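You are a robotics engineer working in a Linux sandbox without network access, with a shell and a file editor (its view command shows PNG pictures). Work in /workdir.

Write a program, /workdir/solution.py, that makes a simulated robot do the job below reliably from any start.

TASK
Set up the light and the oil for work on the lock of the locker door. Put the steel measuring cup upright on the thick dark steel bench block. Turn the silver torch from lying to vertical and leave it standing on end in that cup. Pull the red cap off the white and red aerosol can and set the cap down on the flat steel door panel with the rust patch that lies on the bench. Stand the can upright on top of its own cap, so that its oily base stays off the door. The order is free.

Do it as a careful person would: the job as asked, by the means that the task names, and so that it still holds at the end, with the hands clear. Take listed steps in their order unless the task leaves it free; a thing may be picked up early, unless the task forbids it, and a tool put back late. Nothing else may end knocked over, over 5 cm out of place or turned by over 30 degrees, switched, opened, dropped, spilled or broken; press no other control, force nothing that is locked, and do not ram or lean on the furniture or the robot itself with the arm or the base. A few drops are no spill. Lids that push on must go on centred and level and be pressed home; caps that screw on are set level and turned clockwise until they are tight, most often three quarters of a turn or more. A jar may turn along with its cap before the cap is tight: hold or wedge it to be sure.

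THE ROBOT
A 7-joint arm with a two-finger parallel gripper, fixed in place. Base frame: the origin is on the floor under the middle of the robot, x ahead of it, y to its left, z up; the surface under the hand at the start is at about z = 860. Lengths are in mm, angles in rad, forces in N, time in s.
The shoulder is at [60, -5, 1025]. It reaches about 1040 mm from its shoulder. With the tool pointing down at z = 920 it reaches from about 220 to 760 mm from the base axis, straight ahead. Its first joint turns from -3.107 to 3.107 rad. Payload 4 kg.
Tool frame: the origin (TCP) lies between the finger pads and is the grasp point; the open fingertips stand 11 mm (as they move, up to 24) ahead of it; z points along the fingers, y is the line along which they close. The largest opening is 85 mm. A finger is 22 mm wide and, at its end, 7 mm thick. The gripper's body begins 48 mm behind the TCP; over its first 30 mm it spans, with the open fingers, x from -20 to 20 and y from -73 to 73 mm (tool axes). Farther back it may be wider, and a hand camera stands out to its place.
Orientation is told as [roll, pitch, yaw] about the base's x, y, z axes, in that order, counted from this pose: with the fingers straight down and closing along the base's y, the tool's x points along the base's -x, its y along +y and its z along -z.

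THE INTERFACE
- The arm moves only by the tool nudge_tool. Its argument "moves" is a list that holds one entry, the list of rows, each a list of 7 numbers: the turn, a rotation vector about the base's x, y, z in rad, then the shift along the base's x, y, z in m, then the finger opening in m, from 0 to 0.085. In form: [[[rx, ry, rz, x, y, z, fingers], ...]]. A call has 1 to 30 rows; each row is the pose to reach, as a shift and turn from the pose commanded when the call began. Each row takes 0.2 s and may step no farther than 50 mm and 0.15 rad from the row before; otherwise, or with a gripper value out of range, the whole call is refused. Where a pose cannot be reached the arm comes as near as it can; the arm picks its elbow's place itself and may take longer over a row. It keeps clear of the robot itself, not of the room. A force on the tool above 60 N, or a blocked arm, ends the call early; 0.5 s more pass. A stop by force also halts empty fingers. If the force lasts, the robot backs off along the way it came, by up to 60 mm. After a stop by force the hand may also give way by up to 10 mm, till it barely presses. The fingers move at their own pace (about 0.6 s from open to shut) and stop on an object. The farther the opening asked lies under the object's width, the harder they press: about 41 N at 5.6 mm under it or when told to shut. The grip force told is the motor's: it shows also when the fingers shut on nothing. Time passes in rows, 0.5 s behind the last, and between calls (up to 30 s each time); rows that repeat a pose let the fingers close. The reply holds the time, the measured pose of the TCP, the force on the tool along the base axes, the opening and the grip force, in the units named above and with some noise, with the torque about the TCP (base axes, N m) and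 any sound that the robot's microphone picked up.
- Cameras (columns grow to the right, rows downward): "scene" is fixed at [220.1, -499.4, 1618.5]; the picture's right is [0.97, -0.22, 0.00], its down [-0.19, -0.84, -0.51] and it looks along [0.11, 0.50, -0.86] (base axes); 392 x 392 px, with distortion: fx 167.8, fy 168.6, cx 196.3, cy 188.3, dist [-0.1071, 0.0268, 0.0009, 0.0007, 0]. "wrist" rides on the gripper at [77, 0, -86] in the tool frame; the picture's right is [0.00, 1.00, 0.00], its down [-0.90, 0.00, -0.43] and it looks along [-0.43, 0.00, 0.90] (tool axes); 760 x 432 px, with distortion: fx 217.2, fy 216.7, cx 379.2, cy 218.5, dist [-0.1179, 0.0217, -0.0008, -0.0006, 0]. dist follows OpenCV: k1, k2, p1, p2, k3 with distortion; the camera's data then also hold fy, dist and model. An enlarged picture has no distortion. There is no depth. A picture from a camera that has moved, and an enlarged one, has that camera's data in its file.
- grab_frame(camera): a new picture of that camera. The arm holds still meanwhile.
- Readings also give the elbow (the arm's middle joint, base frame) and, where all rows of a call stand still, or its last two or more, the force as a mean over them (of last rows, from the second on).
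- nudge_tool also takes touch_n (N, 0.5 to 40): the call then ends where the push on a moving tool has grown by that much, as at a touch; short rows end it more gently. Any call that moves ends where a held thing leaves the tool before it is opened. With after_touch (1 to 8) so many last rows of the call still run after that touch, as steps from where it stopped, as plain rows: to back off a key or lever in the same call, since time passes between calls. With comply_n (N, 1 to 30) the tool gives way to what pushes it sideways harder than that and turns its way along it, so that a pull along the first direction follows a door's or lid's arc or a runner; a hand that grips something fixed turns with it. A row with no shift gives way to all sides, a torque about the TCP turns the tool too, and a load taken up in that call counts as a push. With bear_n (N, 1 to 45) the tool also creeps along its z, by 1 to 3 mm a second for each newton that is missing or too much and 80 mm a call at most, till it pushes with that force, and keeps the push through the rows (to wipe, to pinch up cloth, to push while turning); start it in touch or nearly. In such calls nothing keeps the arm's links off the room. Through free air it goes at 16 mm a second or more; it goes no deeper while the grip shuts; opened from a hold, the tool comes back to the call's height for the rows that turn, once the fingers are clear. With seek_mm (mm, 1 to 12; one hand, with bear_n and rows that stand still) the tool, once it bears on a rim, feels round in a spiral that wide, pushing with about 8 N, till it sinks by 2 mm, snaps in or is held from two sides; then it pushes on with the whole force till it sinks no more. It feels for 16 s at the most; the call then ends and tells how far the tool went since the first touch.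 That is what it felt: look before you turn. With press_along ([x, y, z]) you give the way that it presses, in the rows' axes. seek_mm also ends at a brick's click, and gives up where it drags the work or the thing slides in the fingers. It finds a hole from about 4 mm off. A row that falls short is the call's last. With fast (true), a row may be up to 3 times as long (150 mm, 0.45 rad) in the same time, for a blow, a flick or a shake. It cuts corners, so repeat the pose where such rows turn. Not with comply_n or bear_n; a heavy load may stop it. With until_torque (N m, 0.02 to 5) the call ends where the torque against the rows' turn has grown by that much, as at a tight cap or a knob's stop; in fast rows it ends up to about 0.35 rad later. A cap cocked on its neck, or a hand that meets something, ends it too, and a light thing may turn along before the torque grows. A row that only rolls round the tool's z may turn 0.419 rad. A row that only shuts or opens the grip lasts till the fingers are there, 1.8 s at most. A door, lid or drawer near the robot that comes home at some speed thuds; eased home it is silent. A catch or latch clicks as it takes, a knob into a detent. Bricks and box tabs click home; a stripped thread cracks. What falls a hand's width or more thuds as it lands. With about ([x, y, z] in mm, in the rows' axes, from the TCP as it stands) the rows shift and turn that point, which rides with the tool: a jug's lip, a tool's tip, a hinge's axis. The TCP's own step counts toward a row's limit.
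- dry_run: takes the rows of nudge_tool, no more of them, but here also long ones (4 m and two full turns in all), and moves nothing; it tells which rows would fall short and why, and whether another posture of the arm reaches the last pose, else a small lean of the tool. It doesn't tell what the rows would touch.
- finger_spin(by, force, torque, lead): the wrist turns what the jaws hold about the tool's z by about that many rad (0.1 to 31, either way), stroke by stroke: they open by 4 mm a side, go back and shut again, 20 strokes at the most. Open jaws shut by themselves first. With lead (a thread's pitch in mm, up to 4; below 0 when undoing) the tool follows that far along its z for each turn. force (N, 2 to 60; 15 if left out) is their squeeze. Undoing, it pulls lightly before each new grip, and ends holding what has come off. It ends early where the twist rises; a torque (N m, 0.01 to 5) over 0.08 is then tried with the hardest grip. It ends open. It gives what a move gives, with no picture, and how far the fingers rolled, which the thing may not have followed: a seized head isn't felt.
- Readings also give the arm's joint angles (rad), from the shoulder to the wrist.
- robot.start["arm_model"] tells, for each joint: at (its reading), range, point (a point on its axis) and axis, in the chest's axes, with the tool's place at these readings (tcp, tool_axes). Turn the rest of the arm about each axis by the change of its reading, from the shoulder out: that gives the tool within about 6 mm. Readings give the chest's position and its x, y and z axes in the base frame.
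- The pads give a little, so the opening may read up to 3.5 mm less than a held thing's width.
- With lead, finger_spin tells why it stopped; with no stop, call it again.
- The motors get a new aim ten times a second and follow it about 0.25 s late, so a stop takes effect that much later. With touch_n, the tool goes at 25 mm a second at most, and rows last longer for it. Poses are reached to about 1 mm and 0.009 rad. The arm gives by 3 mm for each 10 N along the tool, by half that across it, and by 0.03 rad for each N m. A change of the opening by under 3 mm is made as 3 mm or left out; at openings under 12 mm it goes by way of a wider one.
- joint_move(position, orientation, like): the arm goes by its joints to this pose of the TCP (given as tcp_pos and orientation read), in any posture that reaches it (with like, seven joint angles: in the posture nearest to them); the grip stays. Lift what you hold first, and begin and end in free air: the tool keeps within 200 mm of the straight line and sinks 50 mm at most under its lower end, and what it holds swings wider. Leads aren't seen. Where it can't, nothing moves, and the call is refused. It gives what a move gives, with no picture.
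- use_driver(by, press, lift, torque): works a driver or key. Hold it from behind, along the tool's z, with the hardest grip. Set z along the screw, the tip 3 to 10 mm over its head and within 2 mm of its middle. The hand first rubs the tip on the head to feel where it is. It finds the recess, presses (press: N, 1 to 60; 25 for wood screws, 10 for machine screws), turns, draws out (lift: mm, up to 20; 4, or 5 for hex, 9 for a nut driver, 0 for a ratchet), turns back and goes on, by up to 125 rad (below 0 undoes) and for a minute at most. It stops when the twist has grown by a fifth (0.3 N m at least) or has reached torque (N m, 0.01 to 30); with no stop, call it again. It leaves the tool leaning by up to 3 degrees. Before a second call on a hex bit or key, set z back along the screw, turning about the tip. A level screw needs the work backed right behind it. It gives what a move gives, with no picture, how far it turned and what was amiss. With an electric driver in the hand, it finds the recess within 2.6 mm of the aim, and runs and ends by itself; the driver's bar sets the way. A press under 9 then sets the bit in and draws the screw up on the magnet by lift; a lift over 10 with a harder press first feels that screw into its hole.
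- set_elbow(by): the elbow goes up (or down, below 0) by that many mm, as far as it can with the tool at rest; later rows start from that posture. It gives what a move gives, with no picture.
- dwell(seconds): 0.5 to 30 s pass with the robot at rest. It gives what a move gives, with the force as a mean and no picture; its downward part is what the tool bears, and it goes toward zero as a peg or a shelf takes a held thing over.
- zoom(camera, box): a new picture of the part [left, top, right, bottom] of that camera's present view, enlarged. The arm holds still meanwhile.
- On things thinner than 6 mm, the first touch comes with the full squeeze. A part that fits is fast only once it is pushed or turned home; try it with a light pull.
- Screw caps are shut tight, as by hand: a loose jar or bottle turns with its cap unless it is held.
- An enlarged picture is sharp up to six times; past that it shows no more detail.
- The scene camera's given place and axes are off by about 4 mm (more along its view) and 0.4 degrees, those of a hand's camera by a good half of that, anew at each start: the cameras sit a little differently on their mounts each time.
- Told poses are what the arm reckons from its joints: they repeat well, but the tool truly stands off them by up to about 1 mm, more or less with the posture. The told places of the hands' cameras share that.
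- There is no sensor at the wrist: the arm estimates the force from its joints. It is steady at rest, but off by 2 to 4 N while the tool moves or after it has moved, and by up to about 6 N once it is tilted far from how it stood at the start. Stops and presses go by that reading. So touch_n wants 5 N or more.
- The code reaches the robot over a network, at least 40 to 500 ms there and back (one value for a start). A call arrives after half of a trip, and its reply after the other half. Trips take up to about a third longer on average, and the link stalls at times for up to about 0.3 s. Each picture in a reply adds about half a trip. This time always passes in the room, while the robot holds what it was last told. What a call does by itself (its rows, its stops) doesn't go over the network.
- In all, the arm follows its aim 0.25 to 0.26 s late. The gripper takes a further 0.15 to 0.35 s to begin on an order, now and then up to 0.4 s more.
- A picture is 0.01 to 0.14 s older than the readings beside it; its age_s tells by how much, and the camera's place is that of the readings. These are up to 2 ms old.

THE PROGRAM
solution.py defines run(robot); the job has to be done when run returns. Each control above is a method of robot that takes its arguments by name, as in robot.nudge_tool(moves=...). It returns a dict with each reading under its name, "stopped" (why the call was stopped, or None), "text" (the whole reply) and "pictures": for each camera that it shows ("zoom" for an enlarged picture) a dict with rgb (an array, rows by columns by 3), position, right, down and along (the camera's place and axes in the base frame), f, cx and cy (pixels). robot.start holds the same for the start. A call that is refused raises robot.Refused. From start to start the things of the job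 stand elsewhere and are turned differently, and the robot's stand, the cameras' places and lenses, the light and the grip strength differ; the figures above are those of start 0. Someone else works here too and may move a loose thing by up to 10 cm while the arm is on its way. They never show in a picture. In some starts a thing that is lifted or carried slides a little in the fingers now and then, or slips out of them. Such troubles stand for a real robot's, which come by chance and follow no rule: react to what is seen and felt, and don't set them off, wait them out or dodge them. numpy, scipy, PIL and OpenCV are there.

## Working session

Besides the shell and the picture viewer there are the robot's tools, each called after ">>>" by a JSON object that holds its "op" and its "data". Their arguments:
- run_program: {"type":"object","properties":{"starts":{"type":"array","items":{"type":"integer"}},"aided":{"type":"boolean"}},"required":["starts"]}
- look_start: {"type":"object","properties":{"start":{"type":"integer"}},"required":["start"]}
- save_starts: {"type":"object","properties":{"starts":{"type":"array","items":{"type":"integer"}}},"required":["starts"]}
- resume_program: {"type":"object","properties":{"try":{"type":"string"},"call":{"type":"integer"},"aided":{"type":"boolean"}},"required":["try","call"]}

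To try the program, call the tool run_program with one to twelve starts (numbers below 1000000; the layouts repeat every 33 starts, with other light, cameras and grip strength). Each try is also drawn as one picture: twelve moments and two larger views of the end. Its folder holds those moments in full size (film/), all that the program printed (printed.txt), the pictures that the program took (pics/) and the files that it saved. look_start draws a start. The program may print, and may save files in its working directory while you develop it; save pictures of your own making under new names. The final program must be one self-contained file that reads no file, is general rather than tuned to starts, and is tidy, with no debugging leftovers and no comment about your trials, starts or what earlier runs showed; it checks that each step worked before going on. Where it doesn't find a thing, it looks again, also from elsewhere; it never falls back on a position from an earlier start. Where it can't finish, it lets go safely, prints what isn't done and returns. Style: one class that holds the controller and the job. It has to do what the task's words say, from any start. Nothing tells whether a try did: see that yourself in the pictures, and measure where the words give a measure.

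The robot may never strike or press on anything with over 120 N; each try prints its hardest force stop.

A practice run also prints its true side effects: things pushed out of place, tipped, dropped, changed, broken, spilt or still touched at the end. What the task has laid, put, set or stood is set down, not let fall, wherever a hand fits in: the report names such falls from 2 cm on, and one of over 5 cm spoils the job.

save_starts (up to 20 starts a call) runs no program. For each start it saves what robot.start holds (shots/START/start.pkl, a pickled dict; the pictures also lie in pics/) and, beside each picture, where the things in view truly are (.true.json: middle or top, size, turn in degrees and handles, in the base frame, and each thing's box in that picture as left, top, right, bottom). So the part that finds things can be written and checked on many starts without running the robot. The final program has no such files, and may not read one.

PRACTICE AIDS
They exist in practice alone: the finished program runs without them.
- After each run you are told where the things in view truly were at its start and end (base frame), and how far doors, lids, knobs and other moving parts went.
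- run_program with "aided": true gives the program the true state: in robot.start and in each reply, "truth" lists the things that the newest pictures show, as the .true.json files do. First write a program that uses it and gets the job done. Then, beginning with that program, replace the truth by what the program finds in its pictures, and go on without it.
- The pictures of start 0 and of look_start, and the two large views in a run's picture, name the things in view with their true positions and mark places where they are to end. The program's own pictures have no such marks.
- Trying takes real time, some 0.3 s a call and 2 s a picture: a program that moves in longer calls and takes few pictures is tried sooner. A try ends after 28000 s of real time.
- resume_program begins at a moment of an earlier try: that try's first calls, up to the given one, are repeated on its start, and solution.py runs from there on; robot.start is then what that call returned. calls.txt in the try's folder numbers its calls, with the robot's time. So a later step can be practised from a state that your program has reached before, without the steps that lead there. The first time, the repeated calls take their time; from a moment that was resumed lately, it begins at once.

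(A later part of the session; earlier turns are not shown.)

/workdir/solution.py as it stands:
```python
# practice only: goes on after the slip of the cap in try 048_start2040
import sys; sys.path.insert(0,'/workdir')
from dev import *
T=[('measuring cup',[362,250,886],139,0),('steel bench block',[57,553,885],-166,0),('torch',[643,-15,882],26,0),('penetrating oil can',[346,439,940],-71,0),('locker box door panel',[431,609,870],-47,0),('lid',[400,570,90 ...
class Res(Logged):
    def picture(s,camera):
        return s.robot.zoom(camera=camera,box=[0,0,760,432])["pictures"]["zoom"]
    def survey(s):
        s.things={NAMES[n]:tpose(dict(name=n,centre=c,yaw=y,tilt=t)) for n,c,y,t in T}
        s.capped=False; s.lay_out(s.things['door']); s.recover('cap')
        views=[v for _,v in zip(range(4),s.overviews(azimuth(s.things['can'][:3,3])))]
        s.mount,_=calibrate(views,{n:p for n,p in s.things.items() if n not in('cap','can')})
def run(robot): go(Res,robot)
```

>>> {"op": "resume_program", "data": {"try": "048_start2040", "call": 36, "aided": true}}

```text
start 2040: the program ran to its end; ended at 357 s after 151 calls; force stops 0; side effects: none; picture: runs/050_start2040/film.png
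truly, at the start (base frame, mm): measuring cup middle [362.0, 250.0, 886.0], turned 139.0 degrees; steel bench block middle [57.0, 553.0, 885.0], turned -166.0 degrees; torch middle [643.0, -15.0, 882.0], turned 26.0 degrees; penetrating oil can middle [346.0, 439.0, 941.0], turned -71.0 degrees; locker box door panel middle [431.0, 609.0, 870.0], turned -47.0 degrees; lid middle [346.0, 439.0, 1013.0], turned -71.0 degrees
truly, at the end (base frame, mm): measuring cup middle [47.0, 594.0, 936.0], turned 101.0 degrees; steel bench block middle [57.0, 553.0, 885.0], turned -166.0 degrees; torch middle [56.0, 553.0, 997.0], turned 162.0 degrees; penetrating oil can middle [432.0, 610.0, 1006.0], turned -107.0 degrees; locker box door panel middle [431.0, 609.0, 870.0], turned -47.0 degrees; lid middle [433.0, 609.0, 903.0], turned -87.0 degrees; locker box door stop middle [584.0, 665.0, 985.0], turned to 40.0 degrees (shut -45.0, open 60.0); left fixing tab middle [673.0, 702.0, 1125.0], turned to 50.0 degrees (shut 0.0, open 60.0); spare locker key middle [527.0, 407.0, 862.0], turned 25.0 degrees; locker box hinge middle [770.0, 480.0, 985.0], turned to 0.0 degrees (shut 0.0, open 95.0); screw tray middle [626.0, 343.0, 869.0], turned -45.0 degrees; right fixing tab middle [836.0, 539.0, 1125.0], turned to 50.0 degrees (shut 0.0, open 60.0); steel locker box middle [769.0, 631.0, 987.0], turned -45.0 degrees
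truly, parts that move: locker box door stop turns from -45 (shut) to 60 (open) degrees: 40 at the start, 40 to 40 on the way, 40 at the end; left bench drawer slides from 0 (shut) to 320 (open) mm: 0 at the start, 0 to 0 on the way, 0 at the end; left fixing tab turns from 0 (shut) to 60 (open) degrees: 50 at the start, 50 to 50 on the way, 50 at the end; locker box hinge turns from 0 (shut) to 95 (open) degrees: 0 at the start, 0 to 0 on the way, 0 at the end; middle bench drawer slides from 0 (shut) to 320 (open) mm: 0 at the start, 0 to 0 on the way, 0 at the end; right fixing tab turns from 0 (shut) to 60 (open) degrees: 50 at the start, 50 to 50 on the way, 50 at the end; locker box door lock barrel turns from 0 (shut) to 360 (open) degrees: 0 at the start, 0 to 0 on the way, -0 at the end; locker box door lock bolt slides from 0 (shut) to 11 (open) mm: 0 at the start, 0 to 0 on the way, 0 at the end
move: the cup has left the fingers
```

```bash
cd /workdir && cp core_048.py solution.py && python3 sm.py 050 30; grep -n "" runs/050_start2040/log.txt | sed -n 1,75p | grep -v "zoom wrist $" | cut -c1-190
```

```text
050_start2040 cap0.54appr door0.78carr can0.60chec cup0.29carr block0.75carr torch0.47chec slid cup 
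   PRINT move: the cup has left the fingers 
   90 t239 take approach straight MOVED cup [58,24,0] dy0 t0 slid cup
1:1 t69 survey recover fingers [356, 499, 1229.4] q [1.1, 0.5, 0.1, 0.6, -0.1, 1.7, 0.0] F [-2, 0, 0] w 85.2 0  
2:2 t73 survey overviews unwind [244, 356, 1230.4] q [0.8, 0.2, -0.1, 1.1, -0.3, 1.8, 1.3] F [0, 0, -1] w 85.2 0  
4:4 t77 y overviews travel drive [322, 402, 1229.4] q [1.1, 0.2, 0.1, 1.1, -0.0, 1.6, 0.0] F [0, 0, 1] w 85.2 0  
6:6 t81 y overviews travel drive [379, 240, 1230.3] q [1.1, 0.2, 0.3, 1.1, 0.2, 1.8, -1.3] F [1, 0, 0] w 85.2 0  
8:8 t84 y overviews travel drive [522, 90, 1229.8] q [0.5, 0.2, 0.5, 1.1, -0.1, 1.6, 0.1] F [-1, 0, 0] w 85.2 0  
10:10 t89 views_round travel drive [357, 499, 1230.3] q [1.1, 0.5, 0.2, 0.6, -0.1, 1.7, 0.0] F [1, 0, 2] w 85.2 0  
12:12 t91 views_round travel drive [383, 354, 1229.7] q [1.0, 0.2, 0.2, 1.1, -0.1, 1.5, 0.0] F [0, -1, 2] w 85.2 0  
14:14 t94 views_round travel drive [128, 496, 1229.9] q [1.6, 0.3, 0.1, 0.9, 0.2, 1.7, -0.7] F [-1, 0, 0] w 85.2 0  
16:  SEE take.search cap 0.88 m0.02 err [-0.5, -0.8, -0.8] 0 
17:16 t102 ke approach travel drive [329, 613, 994.0] q [1.4, 1.0, 0.0, 0.5, 0.6, 1.7, 1.0] F [-1, -1, 0] w 85.2 0  
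19:  SEE take.approach cap 0.76 m0.47 err [3.3, -3.1, -0.8] 0 
20:18 t104 take approach straight [356, 603, 956.8] q [1.4, 1.0, 0.0, 0.7, 0.6, 1.5, 0.9] F [2, 1, 0] w 85.2 0  
22:  SEE take.approach cap 0.77 m0.41 err [3.9, -3.4, -0.8] 0 
23:20 t106 take approach straight [364, 601, 948.6] q [1.4, 1.0, 0.0, 0.7, 0.6, 1.5, 0.9] F [1, 0, -1] w 85.2 0  
24:21 t109 take approach straight [389, 593, 912.3] q [1.3, 1.0, 0.0, 0.8, 0.6, 1.4, 0.9] F [0, 0, 0] w 85.2 0  
26:  SEE take.approach cap 0.54 m0.17 err [4.1, -4.4, -0.8] 0 
27:23 t110 take approach straight [388, 593, 912.6] q [1.3, 1.0, 0.0, 0.8, 0.6, 1.4, 0.9] F [0, 0, 0] w 85.2 0  
28:24 t112 take grip fingers [387, 593, 912.9] q [1.3, 1.0, 0.0, 0.8, 0.6, 1.4, 0.9] F [0, -1, 2] w 60.5 15  
29:25 t114 take straight [388, 593, 973.7] q [1.3, 1.0, 0.0, 0.6, 0.6, 1.6, 1.0] F [-1, -1, 0] w 60.5 15  | cap in hand [-1.  0.  2.] y-131 t90
30:26 zoom wrist | cap in hand [-2.  0.  1.] y-131 t90
31:  HAND take cap 0.40 err [2.1, -2.4, -0.7] -0
32:27 t120 y go_to_see travel drive [432, 608, 953.2] q [0.5, 1.3, -0.8, 0.6, -0.3, 1.4, 1.6] F [0, -1, -1] w 60.5 15  | cap in hand [-2.  0.  2.] y-87 t0
33:28 t122 y go_to_see travel drive [432, 608, 953.4] q [0.5, 1.2, -0.7, 0.6, -0.3, 1.4, 1.6] F [0, 0, -1] w 60.5 15  | cap in hand [-2.  0.  2.] y-87 t0
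34:29 zoom wrist | cap in hand [-2.  0.  2.] y-87 t0
35:  HAND put.carry.go_to_see cap 0.61 err [-0.5, -0.4, -2.5] 0
36:  SEE put.carry door 0.78 m0.35 err [1.3, -0.1, 0.0] 0 
37:30 t125 put travel drive [432, 609, 952.5] q [0.5, 1.3, -0.7, 0.6, -0.3, 1.4, 1.6] F [0, -1, -1] w 60.5 15  | cap in hand [-1.  0.  1.] y-87 t1
38:31 t127 put travel drive [432, 609, 952.7] q [0.6, 1.2, -0.2, 0.6, -0.8, 1.5, 1.8] F [0, 0, -1] w 60.5 15  | cap in hand [-1.  0.  2.] y-87 t1
39:32 zoom wrist | cap in hand [-1.  0.  2.] y-87 t1
40:  HAND put cap 0.61 err [0.0, -0.9, -3.2] -1
41:33 t128 put straight [433, 609, 952.2] q [0.6, 1.2, -0.2, 0.6, -0.8, 1.5, 1.8] F [-1, 1, -1] w 60.5 15  | cap in hand [-1.  1.  2.] y-87 t1
42:34 t129 put straight [432, 609, 931.1] q [0.6, 1.2, -0.2, 0.6, -0.8, 1.5, 1.8] F [0, 0, 1] w 60.5 15  | cap in hand [-1.  0.  2.] y-87 t0
43:35 zoom wrist | cap in hand [-1.  0.  2.] y-87 t0
44:  HAND put cap 0.56 err [-0.2, -0.7, -2.8] 0
45:  SEE put door 0.80 m0.32 err [1.4, -0.4, 0.0] 0 
46:36 t131 put straight [433, 608, 927.7] q [0.6, 1.2, -0.2, 0.6, -0.8, 1.5, 1.8] F [0, 1, 0] w 60.5 15  | cap in hand [-1.  0.  2.] y-87 t1
47:37 t135 put straight [433, 609, 905.0] q [0.6, 1.2, -0.2, 0.6, -0.8, 1.4, 1.9] F [0, 0, 0] w 60.5 15 stopped in row 16: the force | cap in hand [-1.  1.  2.] y-87 t0
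48:38 zoom wrist | cap in hand [-1.  1.  2.] y-87 t0
49:  HAND put cap 0.59 err [-0.4, -0.7, -2.9] 0
50:39 t137 put release fingers [433, 609, 904.9] q [0.6, 1.2, -0.2, 0.6, -0.8, 1.4, 1.8] F [0, 0, 0] w 85.2 0  
51:40 t139 put release straight [491, 548, 959.2] q [0.5, 1.3, -0.2, 0.4, -0.8, 1.7, 1.8] F [0, 1, -1] w 85.2 0  
53:  SEE put.check cap 0.86 m0.85 err [0.2, -1.4, 0.0] 0 
54:  SEE put.check door 0.82 m0.35 err [0.6, -0.1, 0.0] 0 
55:42 t146 ke approach travel drive [419, 404, 1026.7] q [0.5, 0.9, 0.2, 0.8, -0.9, 2.0, -0.9] F [0, 0, 0] w 85.2 0  
57:  SEE take.approach can 0.73 m0.59 err [-2.5, 1.4, -1.0] 0 
58:44 t148 take approach straight [384, 421, 999.4] q [0.6, 0.9, 0.2, 1.0, -0.8, 1.8, -0.9] F [1, 0, -2] w 85.2 0  
60:  SEE take.approach can 0.76 m0.65 err [-2.3, 1.0, -1.0] 0 
61:46 t150 take approach straight [378, 423, 993.0] q [0.6, 0.9, 0.2, 1.0, -0.8, 1.8, -0.9] F [0, 0, -2] w 85.2 0  
62:47 t153 take approach straight [346, 440, 964.6] q [0.7, 0.9, 0.2, 1.1, -0.8, 1.7, -0.8] F [1, -1, 0] w 85.2 0  
64:  SEE take.approach can 0.83 m0.55 err [-2.6, 1.0, -1.0] 0 
65:49 t155 take approach straight [346, 439, 965.1] q [0.7, 0.9, 0.2, 1.1, -0.8, 1.7, -0.8] F [1, -1, -1] w 85.2 0  
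66:50 t156 take grip fingers [346, 439, 964.9] q [0.7, 0.9, 0.2, 1.1, -0.8, 1.7, -0.8] F [2, -1, -1] w 65.2 37  
67:51 t159 take straight [346, 439, 1027.4] q [0.7, 0.8, 0.2, 1.1, -0.8, 1.8, -0.9] F [2, 0, -3] w 65.2 37  | can in hand [19. -0. 15.] y-71 t0
68:52 zoom wrist | can in hand [18.  0. 16.] y-71 t0
69:  HAND take can 0.93 err [-0.5, 0.2, 1.3] 0
70:53 t163 y go_to_see travel drive [434, 607, 1053.5] q [0.8, 0.9, 0.2, 0.9, -1.1, 1.4, -1.5] F [0, 0, -2] w 65.2 37  | can in hand [19. -0. 16.] y-108 t0
71:54 zoom wrist | can in hand [18. -0. 15.] y-108 t0
72:  HAND put.carry.go_to_see can 0.93 err [-1.3, 0.7, 1.1] 0
73:  SEE put.carry cap 0.72 m0.38 err [-1.3, 0.4, 0.0] 0 
74:55 t166 put travel drive [434, 609, 1053.4] q [0.8, 0.9, 0.2, 0.9, -1.1, 1.4, -1.5] F [0, 0, -1] w 65.2 37  | can in hand [19.  0. 16.] y-107 t1
75:56 zoom wrist | can in hand [19.  0. 16.] y-107 t1
```

View /workdir/runs/050_start2040/film.png

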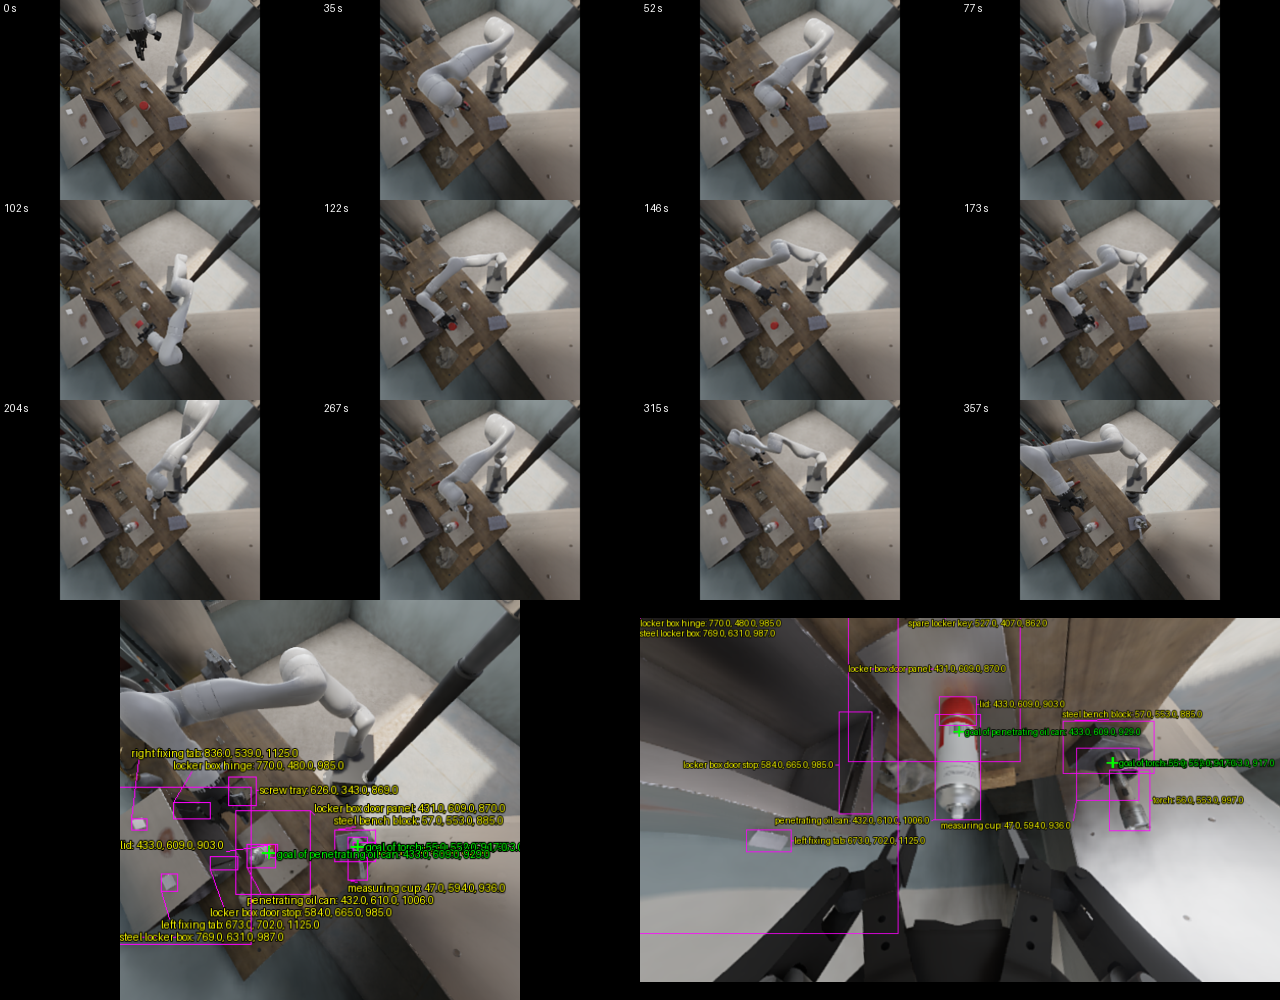

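```bash
cd /workdir && cp core.py core_051.py && cp core.py solution.py && python3 -m pyflakes solution.py; python3 -c "import solution" && grep -n "open(\|pickle\|truth\|import " solution.py
```

```text
5:import cv2
6:import numpy as np
7:from scipy.ndimage import gaussian_filter1d
8:from scipy.spatial.transform import Rotation
python3.13: No module named pyflakes
```

>>> {"op": "run_program", "data": {"starts": [2047,2048,2049,2050,2051,2052,2053,2054,2055,2056,2057,2058]}}

```text
start 2047: the program ran to its end; ended at 289 s after 151 calls; force stops 0; side effects: none; picture: runs/051_start2047/film.png
truly, at the start (base frame, mm): measuring cup middle [574.0, 85.0, 886.0], turned -159.0 degrees; steel bench block middle [227.0, 537.0, 885.0], turned -46.0 degrees; torch middle [751.0, -24.0, 882.0], turned 126.0 degrees; penetrating oil can middle [504.0, 237.0, 941.0], turned 72.0 degrees; locker box door panel middle [501.0, 539.0, 870.0], turned -47.0 degrees; lid middle [504.0, 237.0, 1013.0], turned 72.0 degrees
truly, at the end (base frame, mm): measuring cup middle [251.0, 572.0, 936.0], turned 57.0 degrees; steel bench block middle [227.0, 537.0, 885.0], turned -46.0 degrees; torch middle [232.0, 536.0, 997.0], turned 145.0 degrees; penetrating oil can middle [500.0, 538.0, 1006.0], turned 131.0 degrees; locker box door panel middle [501.0, 539.0, 870.0], turned -47.0 degrees; lid middle [500.0, 538.0, 903.0], turned 107.0 degrees; locker box door stop middle [654.0, 595.0, 985.0], turned to 40.0 degrees (shut -45.0, open 60.0); left fixing tab middle [744.0, 631.0, 1125.0], turned to 50.0 degrees (shut 0.0, open 60.0); spare locker key middle [597.0, 336.0, 862.0], turned 25.0 degrees; locker box hinge middle [840.0, 409.0, 985.0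], turned to 0.0 degrees (shut 0.0, open 95.0); screw tray middle [696.0, 273.0, 869.0], turned -45.0 degrees; right fixing tab middle [907.0, 469.0, 1125.0], turned to 50.0 degrees (shut 0.0, open 60.0); steel locker box middle [840.0, 560.0, 987.0], turned -45.0 degrees
truly, parts that move: locker box hinge turns from 0 (shut) to 95 (open) degrees: 0 at the start, 0 to 0 on the way, 0 at the end; middle bench drawer slides from 0 (shut) to 320 (open) mm: 0 at the start, 0 to 0 on the way, 0 at the end; locker box door stop turns from -45 (shut) to 60 (open) degrees: 40 at the start, 40 to 40 on the way, 40 at the end; locker box door lock barrel turns from 0 (shut) to 360 (open) degrees: -0 at the start, -0 to -0 on the way, 0 at the end; left fixing tab turns from 0 (shut) to 60 (open) degrees: 50 at the start, 50 to 50 on the way, 50 at the end; right fixing tab turns from 0 (shut) to 60 (open) degrees: 50 at the start, 50 to 50 on the way, 50 at the end; bent end of the strip turns from 0 (shut) to 60 (open) degrees: 35 at the start, 35 to 35 on the way, 35 at the end
move: the torch has left the fingers

start 2048: the program ran to its end; ended at 247 s after 145 calls; force stops 0; side effects: none; picture: runs/051_start2048/film.png
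truly, at the start (base frame, mm): measuring cup middle [511.0, 148.0, 886.0], turned -65.0 degrees; steel bench block middle [124.0, 544.0, 885.0], turned -118.0 degrees; torch middle [794.0, -176.0, 882.0], turned 44.0 degrees; penetrating oil can middle [409.0, 253.0, 941.0], turned -61.0 degrees; locker box door panel middle [466.0, 574.0, 870.0], turned -47.0 degrees; lid middle [409.0, 253.0, 1013.0], turned -61.0 degrees
truly, at the end (base frame, mm): measuring cup middle [139.0, 584.0, 936.0], turned 69.0 degrees; steel bench block middle [124.0, 544.0, 885.0], turned -118.0 degrees; torch middle [120.0, 548.0, 997.0], turned -64.0 degrees; penetrating oil can middle [490.0, 547.0, 1006.0], turned -6.0 degrees; locker box door panel middle [466.0, 574.0, 870.0], turned -47.0 degrees; lid middle [489.0, 547.0, 903.0], turned -45.0 degrees; locker box door stop middle [619.0, 630.0, 985.0], turned to 40.0 degrees (shut -45.0, open 60.0); left fixing tab middle [709.0, 667.0, 1125.0], turned to 50.0 degrees (shut 0.0, open 60.0); spare locker key middle [562.0, 371.0, 862.0], turned 25.0 degrees; locker box hinge middle [805.0, 445.0, 985.0], turned to 0.0 degrees (shut 0.0, open 95.0); screw tray middle [661.0, 308.0, 869.0], turned -45.0 degrees; right fixing tab middle [871.0, 504.0, 1125.0], turned to 50.0 degrees (shut 0.0, open 60.0); steel locker box middle [804.0, 596.0, 987.0], turned -45.0 degrees; screwdriver middle [787.0, 213.0, 872.0], turned 35.0 degrees
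truly, parts that move: middle bench drawer slides from 0 (shut) to 320 (open) mm: 0 at the start, 0 to 0 on the way, 0 at the end; locker box door stop turns from -45 (shut) to 60 (open) degrees: 40 at the start, 40 to 40 on the way, 40 at the end; left bench drawer slides from 0 (shut) to 320 (open) mm: 0 at the start, 0 to 0 on the way, 0 at the end; locker box hinge turns from 0 (shut) to 95 (open) degrees: 0 at the start, 0 to 0 on the way, 0 at the end; locker box door lock barrel turns from 0 (shut) to 360 (open) degrees: -0 at the start, -0 to -0 on the way, 0 at the end; left fixing tab turns from 0 (shut) to 60 (open) degrees: 50 at the start, 50 to 50 on the way, 50 at the end; right bench drawer slides from 0 (shut) to 320 (open) mm: 0 at the start, 0 to 0 on the way, 0 at the end; vice jaw slides from 0 (shut) to 80 (open) mm: 0 at the start, 0 to 0 on the way, 0 at the end
move: the torch has left the fingers

start 2049: the program ran to its end; ended at 294 s after 159 calls; force stops 0; side effects: none; picture: runs/051_start2049/film.png
truly, at the start (base frame, mm): measuring cup middle [524.0, 108.0, 886.0], turned -147.0 degrees; steel bench block middle [153.0, 464.0, 885.0], turned 42.0 degrees; torch middle [649.0, -89.0, 882.0], turned 99.0 degrees; penetrating oil can middle [438.0, 224.0, 941.0], turned 25.0 degrees; locker box door panel middle [501.0, 539.0, 870.0], turned -47.0 degrees; lid middle [438.0, 224.0, 1013.0], turned 25.0 degrees
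truly, at the end (base frame, mm): measuring cup middle [150.0, 506.0, 936.0], turned 93.0 degrees; steel bench block middle [153.0, 464.0, 885.0], turned 42.0 degrees; torch middle [153.0, 464.0, 997.0], turned 160.0 degrees; penetrating oil can middle [499.0, 539.0, 1006.0], turned -9.0 degrees; locker box door panel middle [501.0, 539.0, 870.0], turned -47.0 degrees; lid middle [500.0, 539.0, 903.0], turned 34.0 degrees; locker box door stop middle [654.0, 595.0, 985.0], turned to 40.0 degrees (shut -45.0, open 60.0); left fixing tab middle [744.0, 631.0, 1125.0], turned to 50.0 degrees (shut 0.0, open 60.0); spare locker key middle [597.0, 336.0, 862.0], turned 25.0 degrees; locker box hinge middle [840.0, 409.0, 985.0], turned to 0.0 degrees (shut 0.0, open 95.0); screw tray middle [697.0, 274.0, 869.0], turned -46.0 degrees; right fixing tab middle [907.0, 469.0, 1125.0], turned to 50.0 degrees (shut 0.0, open 60.0); steel locker box middle [840.0, 560.0, 987.0], turned -45.0 degrees
truly, parts that move: middle bench drawer slides from 0 (shut) to 320 (open) mm: 0 at the start, 0 to 0 on the way, 0 at the end; locker box door stop turns from -45 (shut) to 60 (open) degrees: 40 at the start, 40 to 40 on the way, 40 at the end; left bench drawer slides from 0 (shut) to 320 (open) mm: 0 at the start, 0 to 0 on the way, 0 at the end; locker box hinge turns from 0 (shut) to 95 (open) degrees: 0 at the start, 0 to 0 on the way, 0 at the end; left fixing tab turns from 0 (shut) to 60 (open) degrees: 50 at the start, 50 to 50 on the way, 50 at the end; locker box door lock barrel turns from 0 (shut) to 360 (open) degrees: -0 at the start, -0 to -0 on the way, 0 at the end; right fixing tab turns from 0 (shut) to 60 (open) degrees: 50 at the start, 50 to 50 on the way,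 50 at the end; right bench drawer slides from 0 (shut) to 320 (open) mm: 0 at the start, 0 to 0 on the way, 0 at the end
move: the can has left the fingers

start 2050: the program ran to its end; ended at 196 s after 116 calls; force stops 0; side effects: none; picture: runs/051_start2050/film.png
truly, at the start (base frame, mm): measuring cup middle [499.0, 121.0, 886.0], turned 43.0 degrees; steel bench block middle [183.0, 554.0, 885.0], turned 148.0 degrees; torch middle [631.0, -32.0, 882.0], turned 65.0 degrees; penetrating oil can middle [412.0, 212.0, 941.0], turned 173.0 degrees; locker box door panel middle [501.0, 539.0, 870.0], turned -47.0 degrees; lid middle [412.0, 212.0, 1013.0], turned 173.0 degrees
truly, at the end (base frame, mm): measuring cup middle [180.0, 594.0, 936.0], turned 93.0 degrees; steel bench block middle [183.0, 554.0, 885.0], turned 148.0 degrees; torch middle [184.0, 551.0, 997.0], turned 144.0 degrees; penetrating oil can middle [502.0, 539.0, 1006.0], turned -113.0 degrees; locker box door panel middle [501.0, 539.0, 870.0], turned -47.0 degrees; lid middle [501.0, 539.0, 903.0], turned -174.0 degrees; locker box door stop middle [654.0, 594.0, 985.0], turned to 40.0 degrees (shut -45.0, open 60.0); spare locker key middle [597.0, 336.0, 862.0], turned 25.0 degrees; left fixing tab middle [744.0, 631.0, 1125.0], turned to 50.0 degrees (shut 0.0, open 60.0); hinge screw middle [686.0, 313.0, 865.0], turned -105.0 degrees; screw tray middle [697.0, 272.0, 869.0], turned -45.0 degrees; locker box hinge middle [840.0, 409.0, 985.0], turned to 0.0 degrees (shut 0.0, open 95.0); right fixing tab middle [907.0, 468.0, 1125.0], turned to 50.0 degrees (shut 0.0, open 60.0); steel locker box middle [840.0, 560.0, 987.0], turned -45.0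 degrees
truly, parts that move: middle bench drawer slides from 0 (shut) to 320 (open) mm: 0 at the start, 0 to 0 on the way, 0 at the end; left bench drawer slides from 0 (shut) to 320 (open) mm: 0 at the start, 0 to 0 on the way, 0 at the end; locker box door stop turns from -45 (shut) to 60 (open) degrees: 40 at the start, 40 to 40 on the way, 40 at the end; left fixing tab turns from 0 (shut) to 60 (open) degrees: 50 at the start, 50 to 50 on the way, 50 at the end; locker box hinge turns from 0 (shut) to 95 (open) degrees: 0 at the start, 0 to 0 on the way, 0 at the end; locker box door lock barrel turns from 0 (shut) to 360 (open) degrees: -0 at the start, -0 to -0 on the way, 0 at the end; right bench drawer slides from 0 (shut) to 320 (open) mm: 0 at the start, 0 to 0 on the way, 0 at the end; right fixing tab turns from 0 (shut) to 60 (open) degrees: 50 at the start, 50 to 50 on the way, 50 at the end

start 2051: the program ran to its end; ended at 207 s after 123 calls; force stops 0; side effects: none; picture: runs/051_start2051/film.png
truly, at the start (base frame, mm): measuring cup middle [499.0, 105.0, 886.0], turned -101.0 degrees; steel bench block middle [172.0, 493.0, 885.0], turned -104.0 degrees; torch middle [784.0, -166.0, 882.0], turned -58.0 degrees; penetrating oil can middle [416.0, 217.0, 941.0], turned 3.0 degrees; locker box door panel middle [466.0, 504.0, 870.0], turned -47.0 degrees; lid middle [416.0, 217.0, 1013.0], turned 3.0 degrees
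truly, at the end (base frame, mm): measuring cup middle [193.0, 530.0, 936.0], turned 61.0 degrees; steel bench block middle [172.0, 493.0, 885.0], turned -104.0 degrees; torch middle [179.0, 485.0, 997.0], turned 127.0 degrees; penetrating oil can middle [467.0, 502.0, 1006.0], turned 69.0 degrees; locker box door panel middle [466.0, 504.0, 870.0], turned -47.0 degrees; lid middle [466.0, 503.0, 903.0], turned 11.0 degrees; locker box door stop middle [619.0, 559.0, 985.0], turned to 40.0 degrees (shut -45.0, open 60.0); left fixing tab middle [709.0, 596.0, 1125.0], turned to 50.0 degrees (shut 0.0, open 60.0); spare locker key middle [562.0, 301.0, 862.0], turned 25.0 degrees; locker box hinge middle [805.0, 374.0, 985.0], turned to 0.0 degrees (shut 0.0, open 95.0); screw tray middle [661.0, 237.0, 869.0], turned -45.0 degrees; right fixing tab middle [871.0, 433.0, 1125.0], turned to 50.0 degrees (shut 0.0, open 60.0); steel locker box middle [804.0, 525.0, 987.0], turned -45.0 degrees
truly, parts that move: locker box door stop turns from -45 (shut) to 60 (open) degrees: 40 at the start, 40 to 40 on the way, 40 at the end; left fixing tab turns from 0 (shut) to 60 (open) degrees: 50 at the start, 50 to 50 on the way, 50 at the end; locker box hinge turns from 0 (shut) to 95 (open) degrees: 0 at the start, 0 to 0 on the way, 0 at the end; locker box door lock barrel turns from 0 (shut) to 360 (open) degrees: -0 at the start, -0 to -0 on the way, -0 at the end; right fixing tab turns from 0 (shut) to 60 (open) degrees: 50 at the start, 50 to 50 on the way, 50 at the end; bent end of the strip turns from 0 (shut) to 60 (open) degrees: 35 at the start, 35 to 35 on the way, 35 at the end; vice jaw slides from 0 (shut) to 80 (open) mm: 0 at the start, 0 to 0 on the way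, 0 at the end

start 2052: the program ran to its end; ended at 262 s after 146 calls; force stops 0; side effects: none; picture: runs/051_start2052/film.png
truly, at the start (base frame, mm): measuring cup middle [486.0, 269.0, 886.0], turned -128.0 degrees; steel bench block middle [195.0, 495.0, 885.0], turned 180.0 degrees; torch middle [707.0, -17.0, 882.0], turned -143.0 degrees; penetrating oil can middle [316.0, 351.0, 941.0], turned 74.0 degrees; locker box door panel middle [466.0, 645.0, 870.0], turned -47.0 degrees; lid middle [316.0, 351.0, 1013.0], turned 74.0 degrees
truly, at the end (base frame, mm): measuring cup middle [217.0, 531.0, 936.0], turned 59.0 degrees; steel bench block middle [195.0, 495.0, 885.0], turned 180.0 degrees; torch middle [196.0, 494.0, 997.0], turned 134.0 degrees; penetrating oil can middle [449.0, 583.0, 1006.0], turned 46.0 degrees; locker box door panel middle [466.0, 645.0, 870.0], turned -47.0 degrees; lid middle [449.0, 583.0, 903.0], turned 70.0 degrees; spare locker key middle [562.0, 442.0, 862.0], turned 25.0 degrees; locker box door stop middle [619.0, 701.0, 985.0], turned to 40.0 degrees (shut -45.0, open 60.0); left fixing tab middle [709.0, 737.0, 1125.0], turned to 50.0 degrees (shut 0.0, open 60.0); screw tray middle [661.0, 378.0, 869.0], turned -45.0 degrees; locker box hinge middle [805.0, 515.0, 985.0], turned to 0.0 degrees (shut 0.0, open 95.0); right fixing tab middle [871.0, 574.0, 1125.0], turned to 50.0 degrees (shut 0.0, open 60.0); steel locker box middle [805.0, 666.0, 987.0], turned -45.0 degrees; screwdriver middle [787.0, 284.0, 872.0], turned 35.0 degrees
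truly, parts that move: left bench drawer slides from 0 (shut) to 320 (open) mm: 0 at the start, 0 to 0 on the way, 0 at the end; locker box door stop turns from -45 (shut) to 60 (open) degrees: 40 at the start, 40 to 40 on the way, 40 at the end; left fixing tab turns from 0 (shut) to 60 (open) degrees: 50 at the start, 50 to 50 on the way, 50 at the end; locker box hinge turns from 0 (shut) to 95 (open) degrees: 0 at the start, 0 to 0 on the way, 0 at the end; locker box door lock barrel turns from 0 (shut) to 360 (open) degrees: -0 at the start, -0 to -0 on the way, 0 at the end; right fixing tab turns from 0 (shut) to 60 (open) degrees: 50 at the start, 50 to 50 on the way, 50 at the end; bent end of the strip turns from 0 (shut) to 60 (open) degrees: 35 at the start, 35 to 35 on the way, 35 at the end
move: the torch has left the fingers

start 2053: the program ran to its end; ended at 329 s after 175 calls; force stops 0; side effects: none; picture: runs/051_start2053/film.png
truly, at the start (base frame, mm): measuring cup middle [548.0, 183.0, 886.0], turned -130.0 degrees; steel bench block middle [267.0, 403.0, 885.0], turned 29.0 degrees; torch middle [759.0, -97.0, 882.0], turned 125.0 degrees; penetrating oil can middle [429.0, 277.0, 941.0], turned 23.0 degrees; locker box door panel middle [501.0, 610.0, 870.0], turned -47.0 degrees; lid middle [429.0, 277.0, 1013.0], turned 23.0 degrees
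truly, at the end (base frame, mm): measuring cup middle [297.0, 433.0, 936.0], turned 47.0 degrees; steel bench block middle [267.0, 403.0, 885.0], turned 29.0 degrees; torch middle [268.0, 402.0, 997.0], turned 143.0 degrees; penetrating oil can middle [494.0, 554.0, 1006.0], turned 81.0 degrees; locker box door panel middle [501.0, 610.0, 870.0], turned -47.0 degrees; lid middle [494.0, 555.0, 903.0], turned 40.0 degrees; spare locker key middle [597.0, 407.0, 862.0], turned 25.0 degrees; locker box door stop middle [654.0, 665.0, 985.0], turned to 40.0 degrees (shut -45.0, open 60.0); left fixing tab middle [744.0, 702.0, 1125.0], turned to 50.0 degrees (shut 0.0, open 60.0); screw tray middle [696.0, 343.0, 869.0], turned -45.0 degrees; locker box hinge middle [840.0, 480.0, 985.0], turned to 0.0 degrees (shut 0.0, open 95.0); steel locker box middle [840.0, 631.0, 987.0], turned -45.0 degrees; screwdriver middle [822.0, 249.0, 872.0], turned 35.0 degrees
truly, parts that move: middle bench drawer slides from 0 (shut) to 320 (open) mm: 0 at the start, 0 to 0 on the way, 0 at the end; left bench drawer slides from 0 (shut) to 320 (open) mm: 0 at the start, 0 to 0 on the way, 0 at the end; locker box door stop turns from -45 (shut) to 60 (open) degrees: 40 at the start, 40 to 40 on the way, 40 at the end; locker box hinge turns from 0 (shut) to 95 (open) degrees: 0 at the start, 0 to 0 on the way, 0 at the end; locker box door lock barrel turns from 0 (shut) to 360 (open) degrees: -0 at the start, -0 to -0 on the way, 0 at the end; right fixing tab turns from 0 (shut) to 60 (open) degrees: 50 at the start, 50 to 50 on the way, 50 at the end; right bench drawer slides from 0 (shut) to 320 (open) mm: 0 at the start, 0 to 0 on the way, 0 at the end; left fixing tab turns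 from 0 (shut) to 60 (open) degrees: 50 at the start, 50 to 50 on the way, 50 at the end
move: the torch has left the fingers
move: the torch has left the fingers
move: the torch has left the fingers

start 2054: the program ran to its end; ended at 1514 s after 487 calls; force stops 0; side effects: thinning cup tipped; picture: runs/051_start2054/film.png
truly, at the start (base frame, mm): measuring cup middle [486.0, -231.0, 886.0], turned 8.0 degrees; steel bench block middle [582.0, 323.0, 885.0], turned -112.0 degrees; torch middle [464.0, -513.0, 882.0], turned 114.0 degrees; penetrating oil can middle [446.0, -52.0, 941.0], turned 74.0 degrees; locker box door panel middle [785.0, 76.0, 870.0], turned -92.0 degrees; lid middle [446.0, -52.0, 1013.0], turned 74.0 degrees
truly, at the end (base frame, mm): measuring cup middle [432.0, -257.0, 875.0], turned -150.0 degrees; steel bench block middle [582.0, 323.0, 885.0], turned -112.0 degrees; torch middle [464.0, -513.0, 882.0], turned 114.0 degrees; penetrating oil can middle [786.0, 77.0, 1006.0], turned -169.0 degrees; locker box door panel middle [785.0, 76.0, 870.0], turned -92.0 degrees; lid middle [786.0, 76.0, 903.0], turned 90.0 degrees
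truly, parts that move: left bench drawer slides from 0 (shut) to 320 (open) mm: 0 at the start, 0 to 0 on the way, 0 at the end; middle bench drawer slides from 0 (shut) to 320 (open) mm: 0 at the start, 0 to 0 on the way, 0 at the end; locker box door stop turns from -45 (shut) to 60 (open) degrees: 40 at the start, 40 to 40 on the way, 40 at the end; left fixing tab turns from 0 (shut) to 60 (open) degrees: 50 at the start, 50 to 50 on the way, 50 at the end; locker box hinge turns from 0 (shut) to 95 (open) degrees: 0 at the start, 0 to 0 on the way, 0 at the end; right fixing tab turns from 0 (shut) to 60 (open) degrees: 50 at the start, 50 to 50 on the way, 50 at the end; locker box door lock barrel turns from 0 (shut) to 360 (open) degrees: -0 at the start, -0 to -0 on the way, 0 at the end
move: the can has left the fingers
move: the can has left the fingers
move: the can has left the fingers
move: the can needs a new grip
move: the can has left the fingers
move: the fingers cannot get round the cup
move: the fingers cannot get round the cup
move: the fingers cannot get round the cup
move: the fingers cannot get round the cup
move: the fingers cannot get round the cup
move: the fingers cannot get round the cup
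Not done: the cup does not stand on the block.
Not done: the torch does not stand on the cup.

start 2055: the program ran to its end; ended at 187 s after 116 calls; force stops 0; side effects: none; picture: runs/051_start2055/film.png
truly, at the start (base frame, mm): measuring cup middle [442.0, 146.0, 886.0], turned -117.0 degrees; steel bench block middle [191.0, 372.0, 885.0], turned 137.0 degrees; torch middle [684.0, 12.0, 882.0], turned -1.0 degrees; penetrating oil can middle [448.0, 359.0, 941.0], turned 138.0 degrees; locker box door panel middle [466.0, 574.0, 870.0], turned -47.0 degrees; lid middle [448.0, 359.0, 1013.0], turned 138.0 degrees
truly, at the end (base frame, mm): measuring cup middle [231.0, 389.0, 936.0], turned 25.0 degrees; steel bench block middle [191.0, 372.0, 885.0], turned 137.0 degrees; torch middle [193.0, 371.0, 997.0], turned 144.0 degrees; penetrating oil can middle [490.0, 547.0, 1006.0], turned 175.0 degrees; locker box door panel middle [466.0, 574.0, 870.0], turned -47.0 degrees; lid middle [490.0, 547.0, 903.0], turned 131.0 degrees; locker box door stop middle [619.0, 630.0, 985.0], turned to 40.0 degrees (shut -45.0, open 60.0); left fixing tab middle [709.0, 666.0, 1125.0], turned to 50.0 degrees (shut 0.0, open 60.0); spare locker key middle [562.0, 371.0, 862.0], turned 25.0 degrees; locker box hinge middle [805.0, 444.0, 985.0], turned to 0.0 degrees (shut 0.0, open 95.0); hinge screw middle [619.0, 320.0, 865.0], turned -25.0 degrees; hinge screw middle [651.0, 348.0, 865.0], turned -105.0 degrees; screw tray middle [661.0, 308.0, 869.0], turned -45.0 degrees; right fixing tab middle [871.0, 504.0, 1125.0], turned to 50.0 degrees (shut 0.0, open 60.0); steel locker box middle [805.0, 595.0, 987.0], turned -45.0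 degrees; screwdriver middle [787.0, 213.0, 872.0], turned 35.0 degrees
truly, parts that move: locker box door stop turns from -45 (shut) to 60 (open) degrees: 40 at the start, 40 to 40 on the way, 40 at the end; locker box hinge turns from 0 (shut) to 95 (open) degrees: 0 at the start, 0 to 0 on the way, 0 at the end; left fixing tab turns from 0 (shut) to 60 (open) degrees: 50 at the start, 50 to 50 on the way, 50 at the end; left bench drawer slides from 0 (shut) to 320 (open) mm: 0 at the start, 0 to 0 on the way, 0 at the end; middle bench drawer slides from 0 (shut) to 320 (open) mm: 0 at the start, 0 to 0 on the way, 0 at the end; locker box door lock barrel turns from 0 (shut) to 360 (open) degrees: -0 at the start, -0 to -0 on the way, 0 at the end; right bench drawer slides from 0 (shut) to 320 (open) mm: 0 at the start, 0 to 0 on the way, 0 at the end; right fixing tab turns from 0 (shut) to 60 (open) degrees: 50 at the start, 50 to 50 on the way, 50 at the end

start 2056: the program ran to its end; ended at 216 s after 120 calls; force stops 0; side effects: none; picture: runs/051_start2056/film.png
truly, at the start (base frame, mm): measuring cup middle [428.0, 111.0, 886.0], turned 57.0 degrees; steel bench block middle [270.0, 392.0, 885.0], turned -115.0 degrees; torch middle [534.0, 2.0, 882.0], turned 23.0 degrees; penetrating oil can middle [274.0, 192.0, 941.0], turned 31.0 degrees; locker box door panel middle [395.0, 574.0, 870.0], turned -47.0 degrees; lid middle [274.0, 192.0, 1013.0], turned 31.0 degrees
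truly, at the end (base frame, mm): measuring cup middle [283.0, 430.0, 936.0], turned 76.0 degrees; steel bench block middle [270.0, 392.0, 885.0], turned -115.0 degrees; torch middle [273.0, 389.0, 997.0], turned 128.0 degrees; penetrating oil can middle [395.0, 573.0, 1006.0], turned 77.0 degrees; locker box door panel middle [395.0, 574.0, 870.0], turned -47.0 degrees; lid middle [394.0, 573.0, 903.0], turned 47.0 degrees; locker box door stop middle [548.0, 630.0, 985.0], turned to 40.0 degrees (shut -45.0, open 60.0); left fixing tab middle [638.0, 667.0, 1125.0], turned to 50.0 degrees (shut 0.0, open 60.0); spare locker key middle [491.0, 371.0, 862.0], turned 25.0 degrees; locker box hinge middle [734.0, 445.0, 985.0], turned to 0.0 degrees (shut 0.0, open 95.0); screw tray middle [590.0, 308.0, 869.0], turned -45.0 degrees; right fixing tab middle [801.0, 504.0, 1125.0], turned to 50.0 degrees (shut 0.0, open 60.0); steel locker box middle [734.0, 596.0, 987.0], turned -45.0 degrees
truly, parts that move: locker box door stop turns from -45 (shut) to 60 (open) degrees: 40 at the start, 40 to 40 on the way, 40 at the end; locker box hinge turns from 0 (shut) to 95 (open) degrees: 0 at the start, 0 to 0 on the way, 0 at the end; left fixing tab turns from 0 (shut) to 60 (open) degrees: 50 at the start, 50 to 50 on the way, 50 at the end; middle bench drawer slides from 0 (shut) to 320 (open) mm: 0 at the start, 0 to 0 on the way, 0 at the end; left bench drawer slides from 0 (shut) to 320 (open) mm: 0 at the start, 0 to 0 on the way, 0 at the end; locker box door lock barrel turns from 0 (shut) to 360 (open) degrees: -0 at the start, -0 to -0 on the way, 0 at the end; right fixing tab turns from 0 (shut) to 60 (open) degrees: 50 at the start, 50 to 50 on the way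, 50 at the end

start 2057: the program ran to its end; ended at 339 s after 166 calls; force stops 0; side effects: none; picture: runs/051_start2057/film.png
truly, at the start (base frame, mm): measuring cup middle [535.0, 195.0, 886.0], turned -138.0 degrees; steel bench block middle [199.0, 358.0, 885.0], turned 135.0 degrees; torch middle [695.0, -36.0, 882.0], turned 27.0 degrees; penetrating oil can middle [414.0, 214.0, 941.0], turned -110.0 degrees; locker box door panel middle [466.0, 574.0, 870.0], turned -47.0 degrees; lid middle [414.0, 214.0, 1013.0], turned -110.0 degrees
truly, at the end (base frame, mm): measuring cup middle [242.0, 364.0, 936.0], turned 9.0 degrees; steel bench block middle [199.0, 358.0, 885.0], turned 135.0 degrees; torch middle [199.0, 356.0, 997.0], turned 134.0 degrees; penetrating oil can middle [446.0, 556.0, 1006.0], turned -49.0 degrees; locker box door panel middle [466.0, 574.0, 870.0], turned -47.0 degrees; lid middle [446.0, 556.0, 903.0], turned -92.0 degrees; locker box door stop middle [619.0, 630.0, 985.0], turned to 40.0 degrees (shut -45.0, open 60.0); spare locker key middle [562.0, 371.0, 862.0], turned 25.0 degrees; left fixing tab middle [709.0, 666.0, 1125.0], turned to 50.0 degrees (shut 0.0, open 60.0); locker box hinge middle [805.0, 444.0, 985.0], turned to 0.0 degrees (shut 0.0, open 95.0); screw tray middle [661.0, 308.0, 869.0], turned -45.0 degrees; steel locker box middle [805.0, 595.0, 987.0], turned -45.0 degrees
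truly, parts that move: middle bench drawer slides from 0 (shut) to 320 (open) mm: 0 at the start, 0 to 0 on the way, 0 at the end; left bench drawer slides from 0 (shut) to 320 (open) mm: 0 at the start, 0 to 0 on the way, 0 at the end; left fixing tab turns from 0 (shut) to 60 (open) degrees: 50 at the start, 50 to 50 on the way, 50 at the end; locker box hinge turns from 0 (shut) to 95 (open) degrees: 0 at the start, 0 to 0 on the way, 0 at the end; locker box door lock barrel turns from 0 (shut) to 360 (open) degrees: -0 at the start, -0 to -0 on the way, 0 at the end; locker box door stop turns from -45 (shut) to 60 (open) degrees: 40 at the start, 40 to 40 on the way, 40 at the end; right fixing tab turns from 0 (shut) to 60 (open) degrees: 50 at the start, 50 to 50 on the way, 50 at the end; right bench drawer slides from 0 (shut) to 320 (open) mm: 0 at the start, 0 to 0 on the way, 0 at the end
move: the cup has left the fingers
move: the torch has left the fingers

start 2058: the program ran to its end; ended at 187 s after 115 calls; force stops 0; side effects: none; picture: runs/051_start2058/film.png
truly, at the start (base frame, mm): measuring cup middle [530.0, 160.0, 886.0], turned -169.0 degrees; steel bench block middle [216.0, 506.0, 885.0], turned -36.0 degrees; torch middle [764.0, -111.0, 882.0], turned -177.0 degrees; penetrating oil can middle [366.0, 315.0, 941.0], turned 41.0 degrees; locker box door panel middle [466.0, 574.0, 870.0], turned -47.0 degrees; lid middle [366.0, 315.0, 1013.0], turned 41.0 degrees
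truly, at the end (base frame, mm): measuring cup middle [217.0, 549.0, 936.0], turned 87.0 degrees; steel bench block middle [216.0, 506.0, 885.0], turned -37.0 degrees; torch middle [215.0, 507.0, 997.0], turned 137.0 degrees; penetrating oil can middle [490.0, 548.0, 1006.0], turned -2.0 degrees; locker box door panel middle [466.0, 574.0, 870.0], turned -47.0 degrees; lid middle [490.0, 547.0, 903.0], turned 46.0 degrees; locker box door stop middle [619.0, 630.0, 985.0], turned to 40.0 degrees (shut -45.0, open 60.0); left fixing tab middle [709.0, 666.0, 1125.0], turned to 50.0 degrees (shut 0.0, open 60.0); spare locker key middle [562.0, 371.0, 862.0], turned 25.0 degrees; locker box hinge middle [805.0, 444.0, 985.0], turned to 0.0 degrees (shut 0.0, open 95.0); screw tray middle [661.0, 308.0, 869.0], turned -45.0 degrees; right fixing tab middle [871.0, 504.0, 1125.0], turned to 50.0 degrees (shut 0.0, open 60.0); steel locker box middle [805.0, 595.0, 987.0], turned -45.0 degrees; screwdriver middle [787.0, 213.0, 872.0], turned 35.0 degrees
truly, parts that move: locker box door stop turns from -45 (shut) to 60 (open) degrees: 40 at the start, 40 to 40 on the way, 40 at the end; left bench drawer slides from 0 (shut) to 320 (open) mm: 0 at the start, 0 to 0 on the way, 0 at the end; locker box door lock barrel turns from 0 (shut) to 360 (open) degrees: -0 at the start, -0 to -0 on the way, 0 at the end; left fixing tab turns from 0 (shut) to 60 (open) degrees: 50 at the start, 50 to 50 on the way, 50 at the end; locker box hinge turns from 0 (shut) to 95 (open) degrees: 0 at the start, 0 to 0 on the way, 0 at the end; right fixing tab turns from 0 (shut) to 60 (open) degrees: 50 at the start, 50 to 50 on the way, 50 at the end; bent end of the strip turns from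 0 (shut) to 60 (open) degrees: 35 at the start, 35 to 35 on the way, 35 at the end
```

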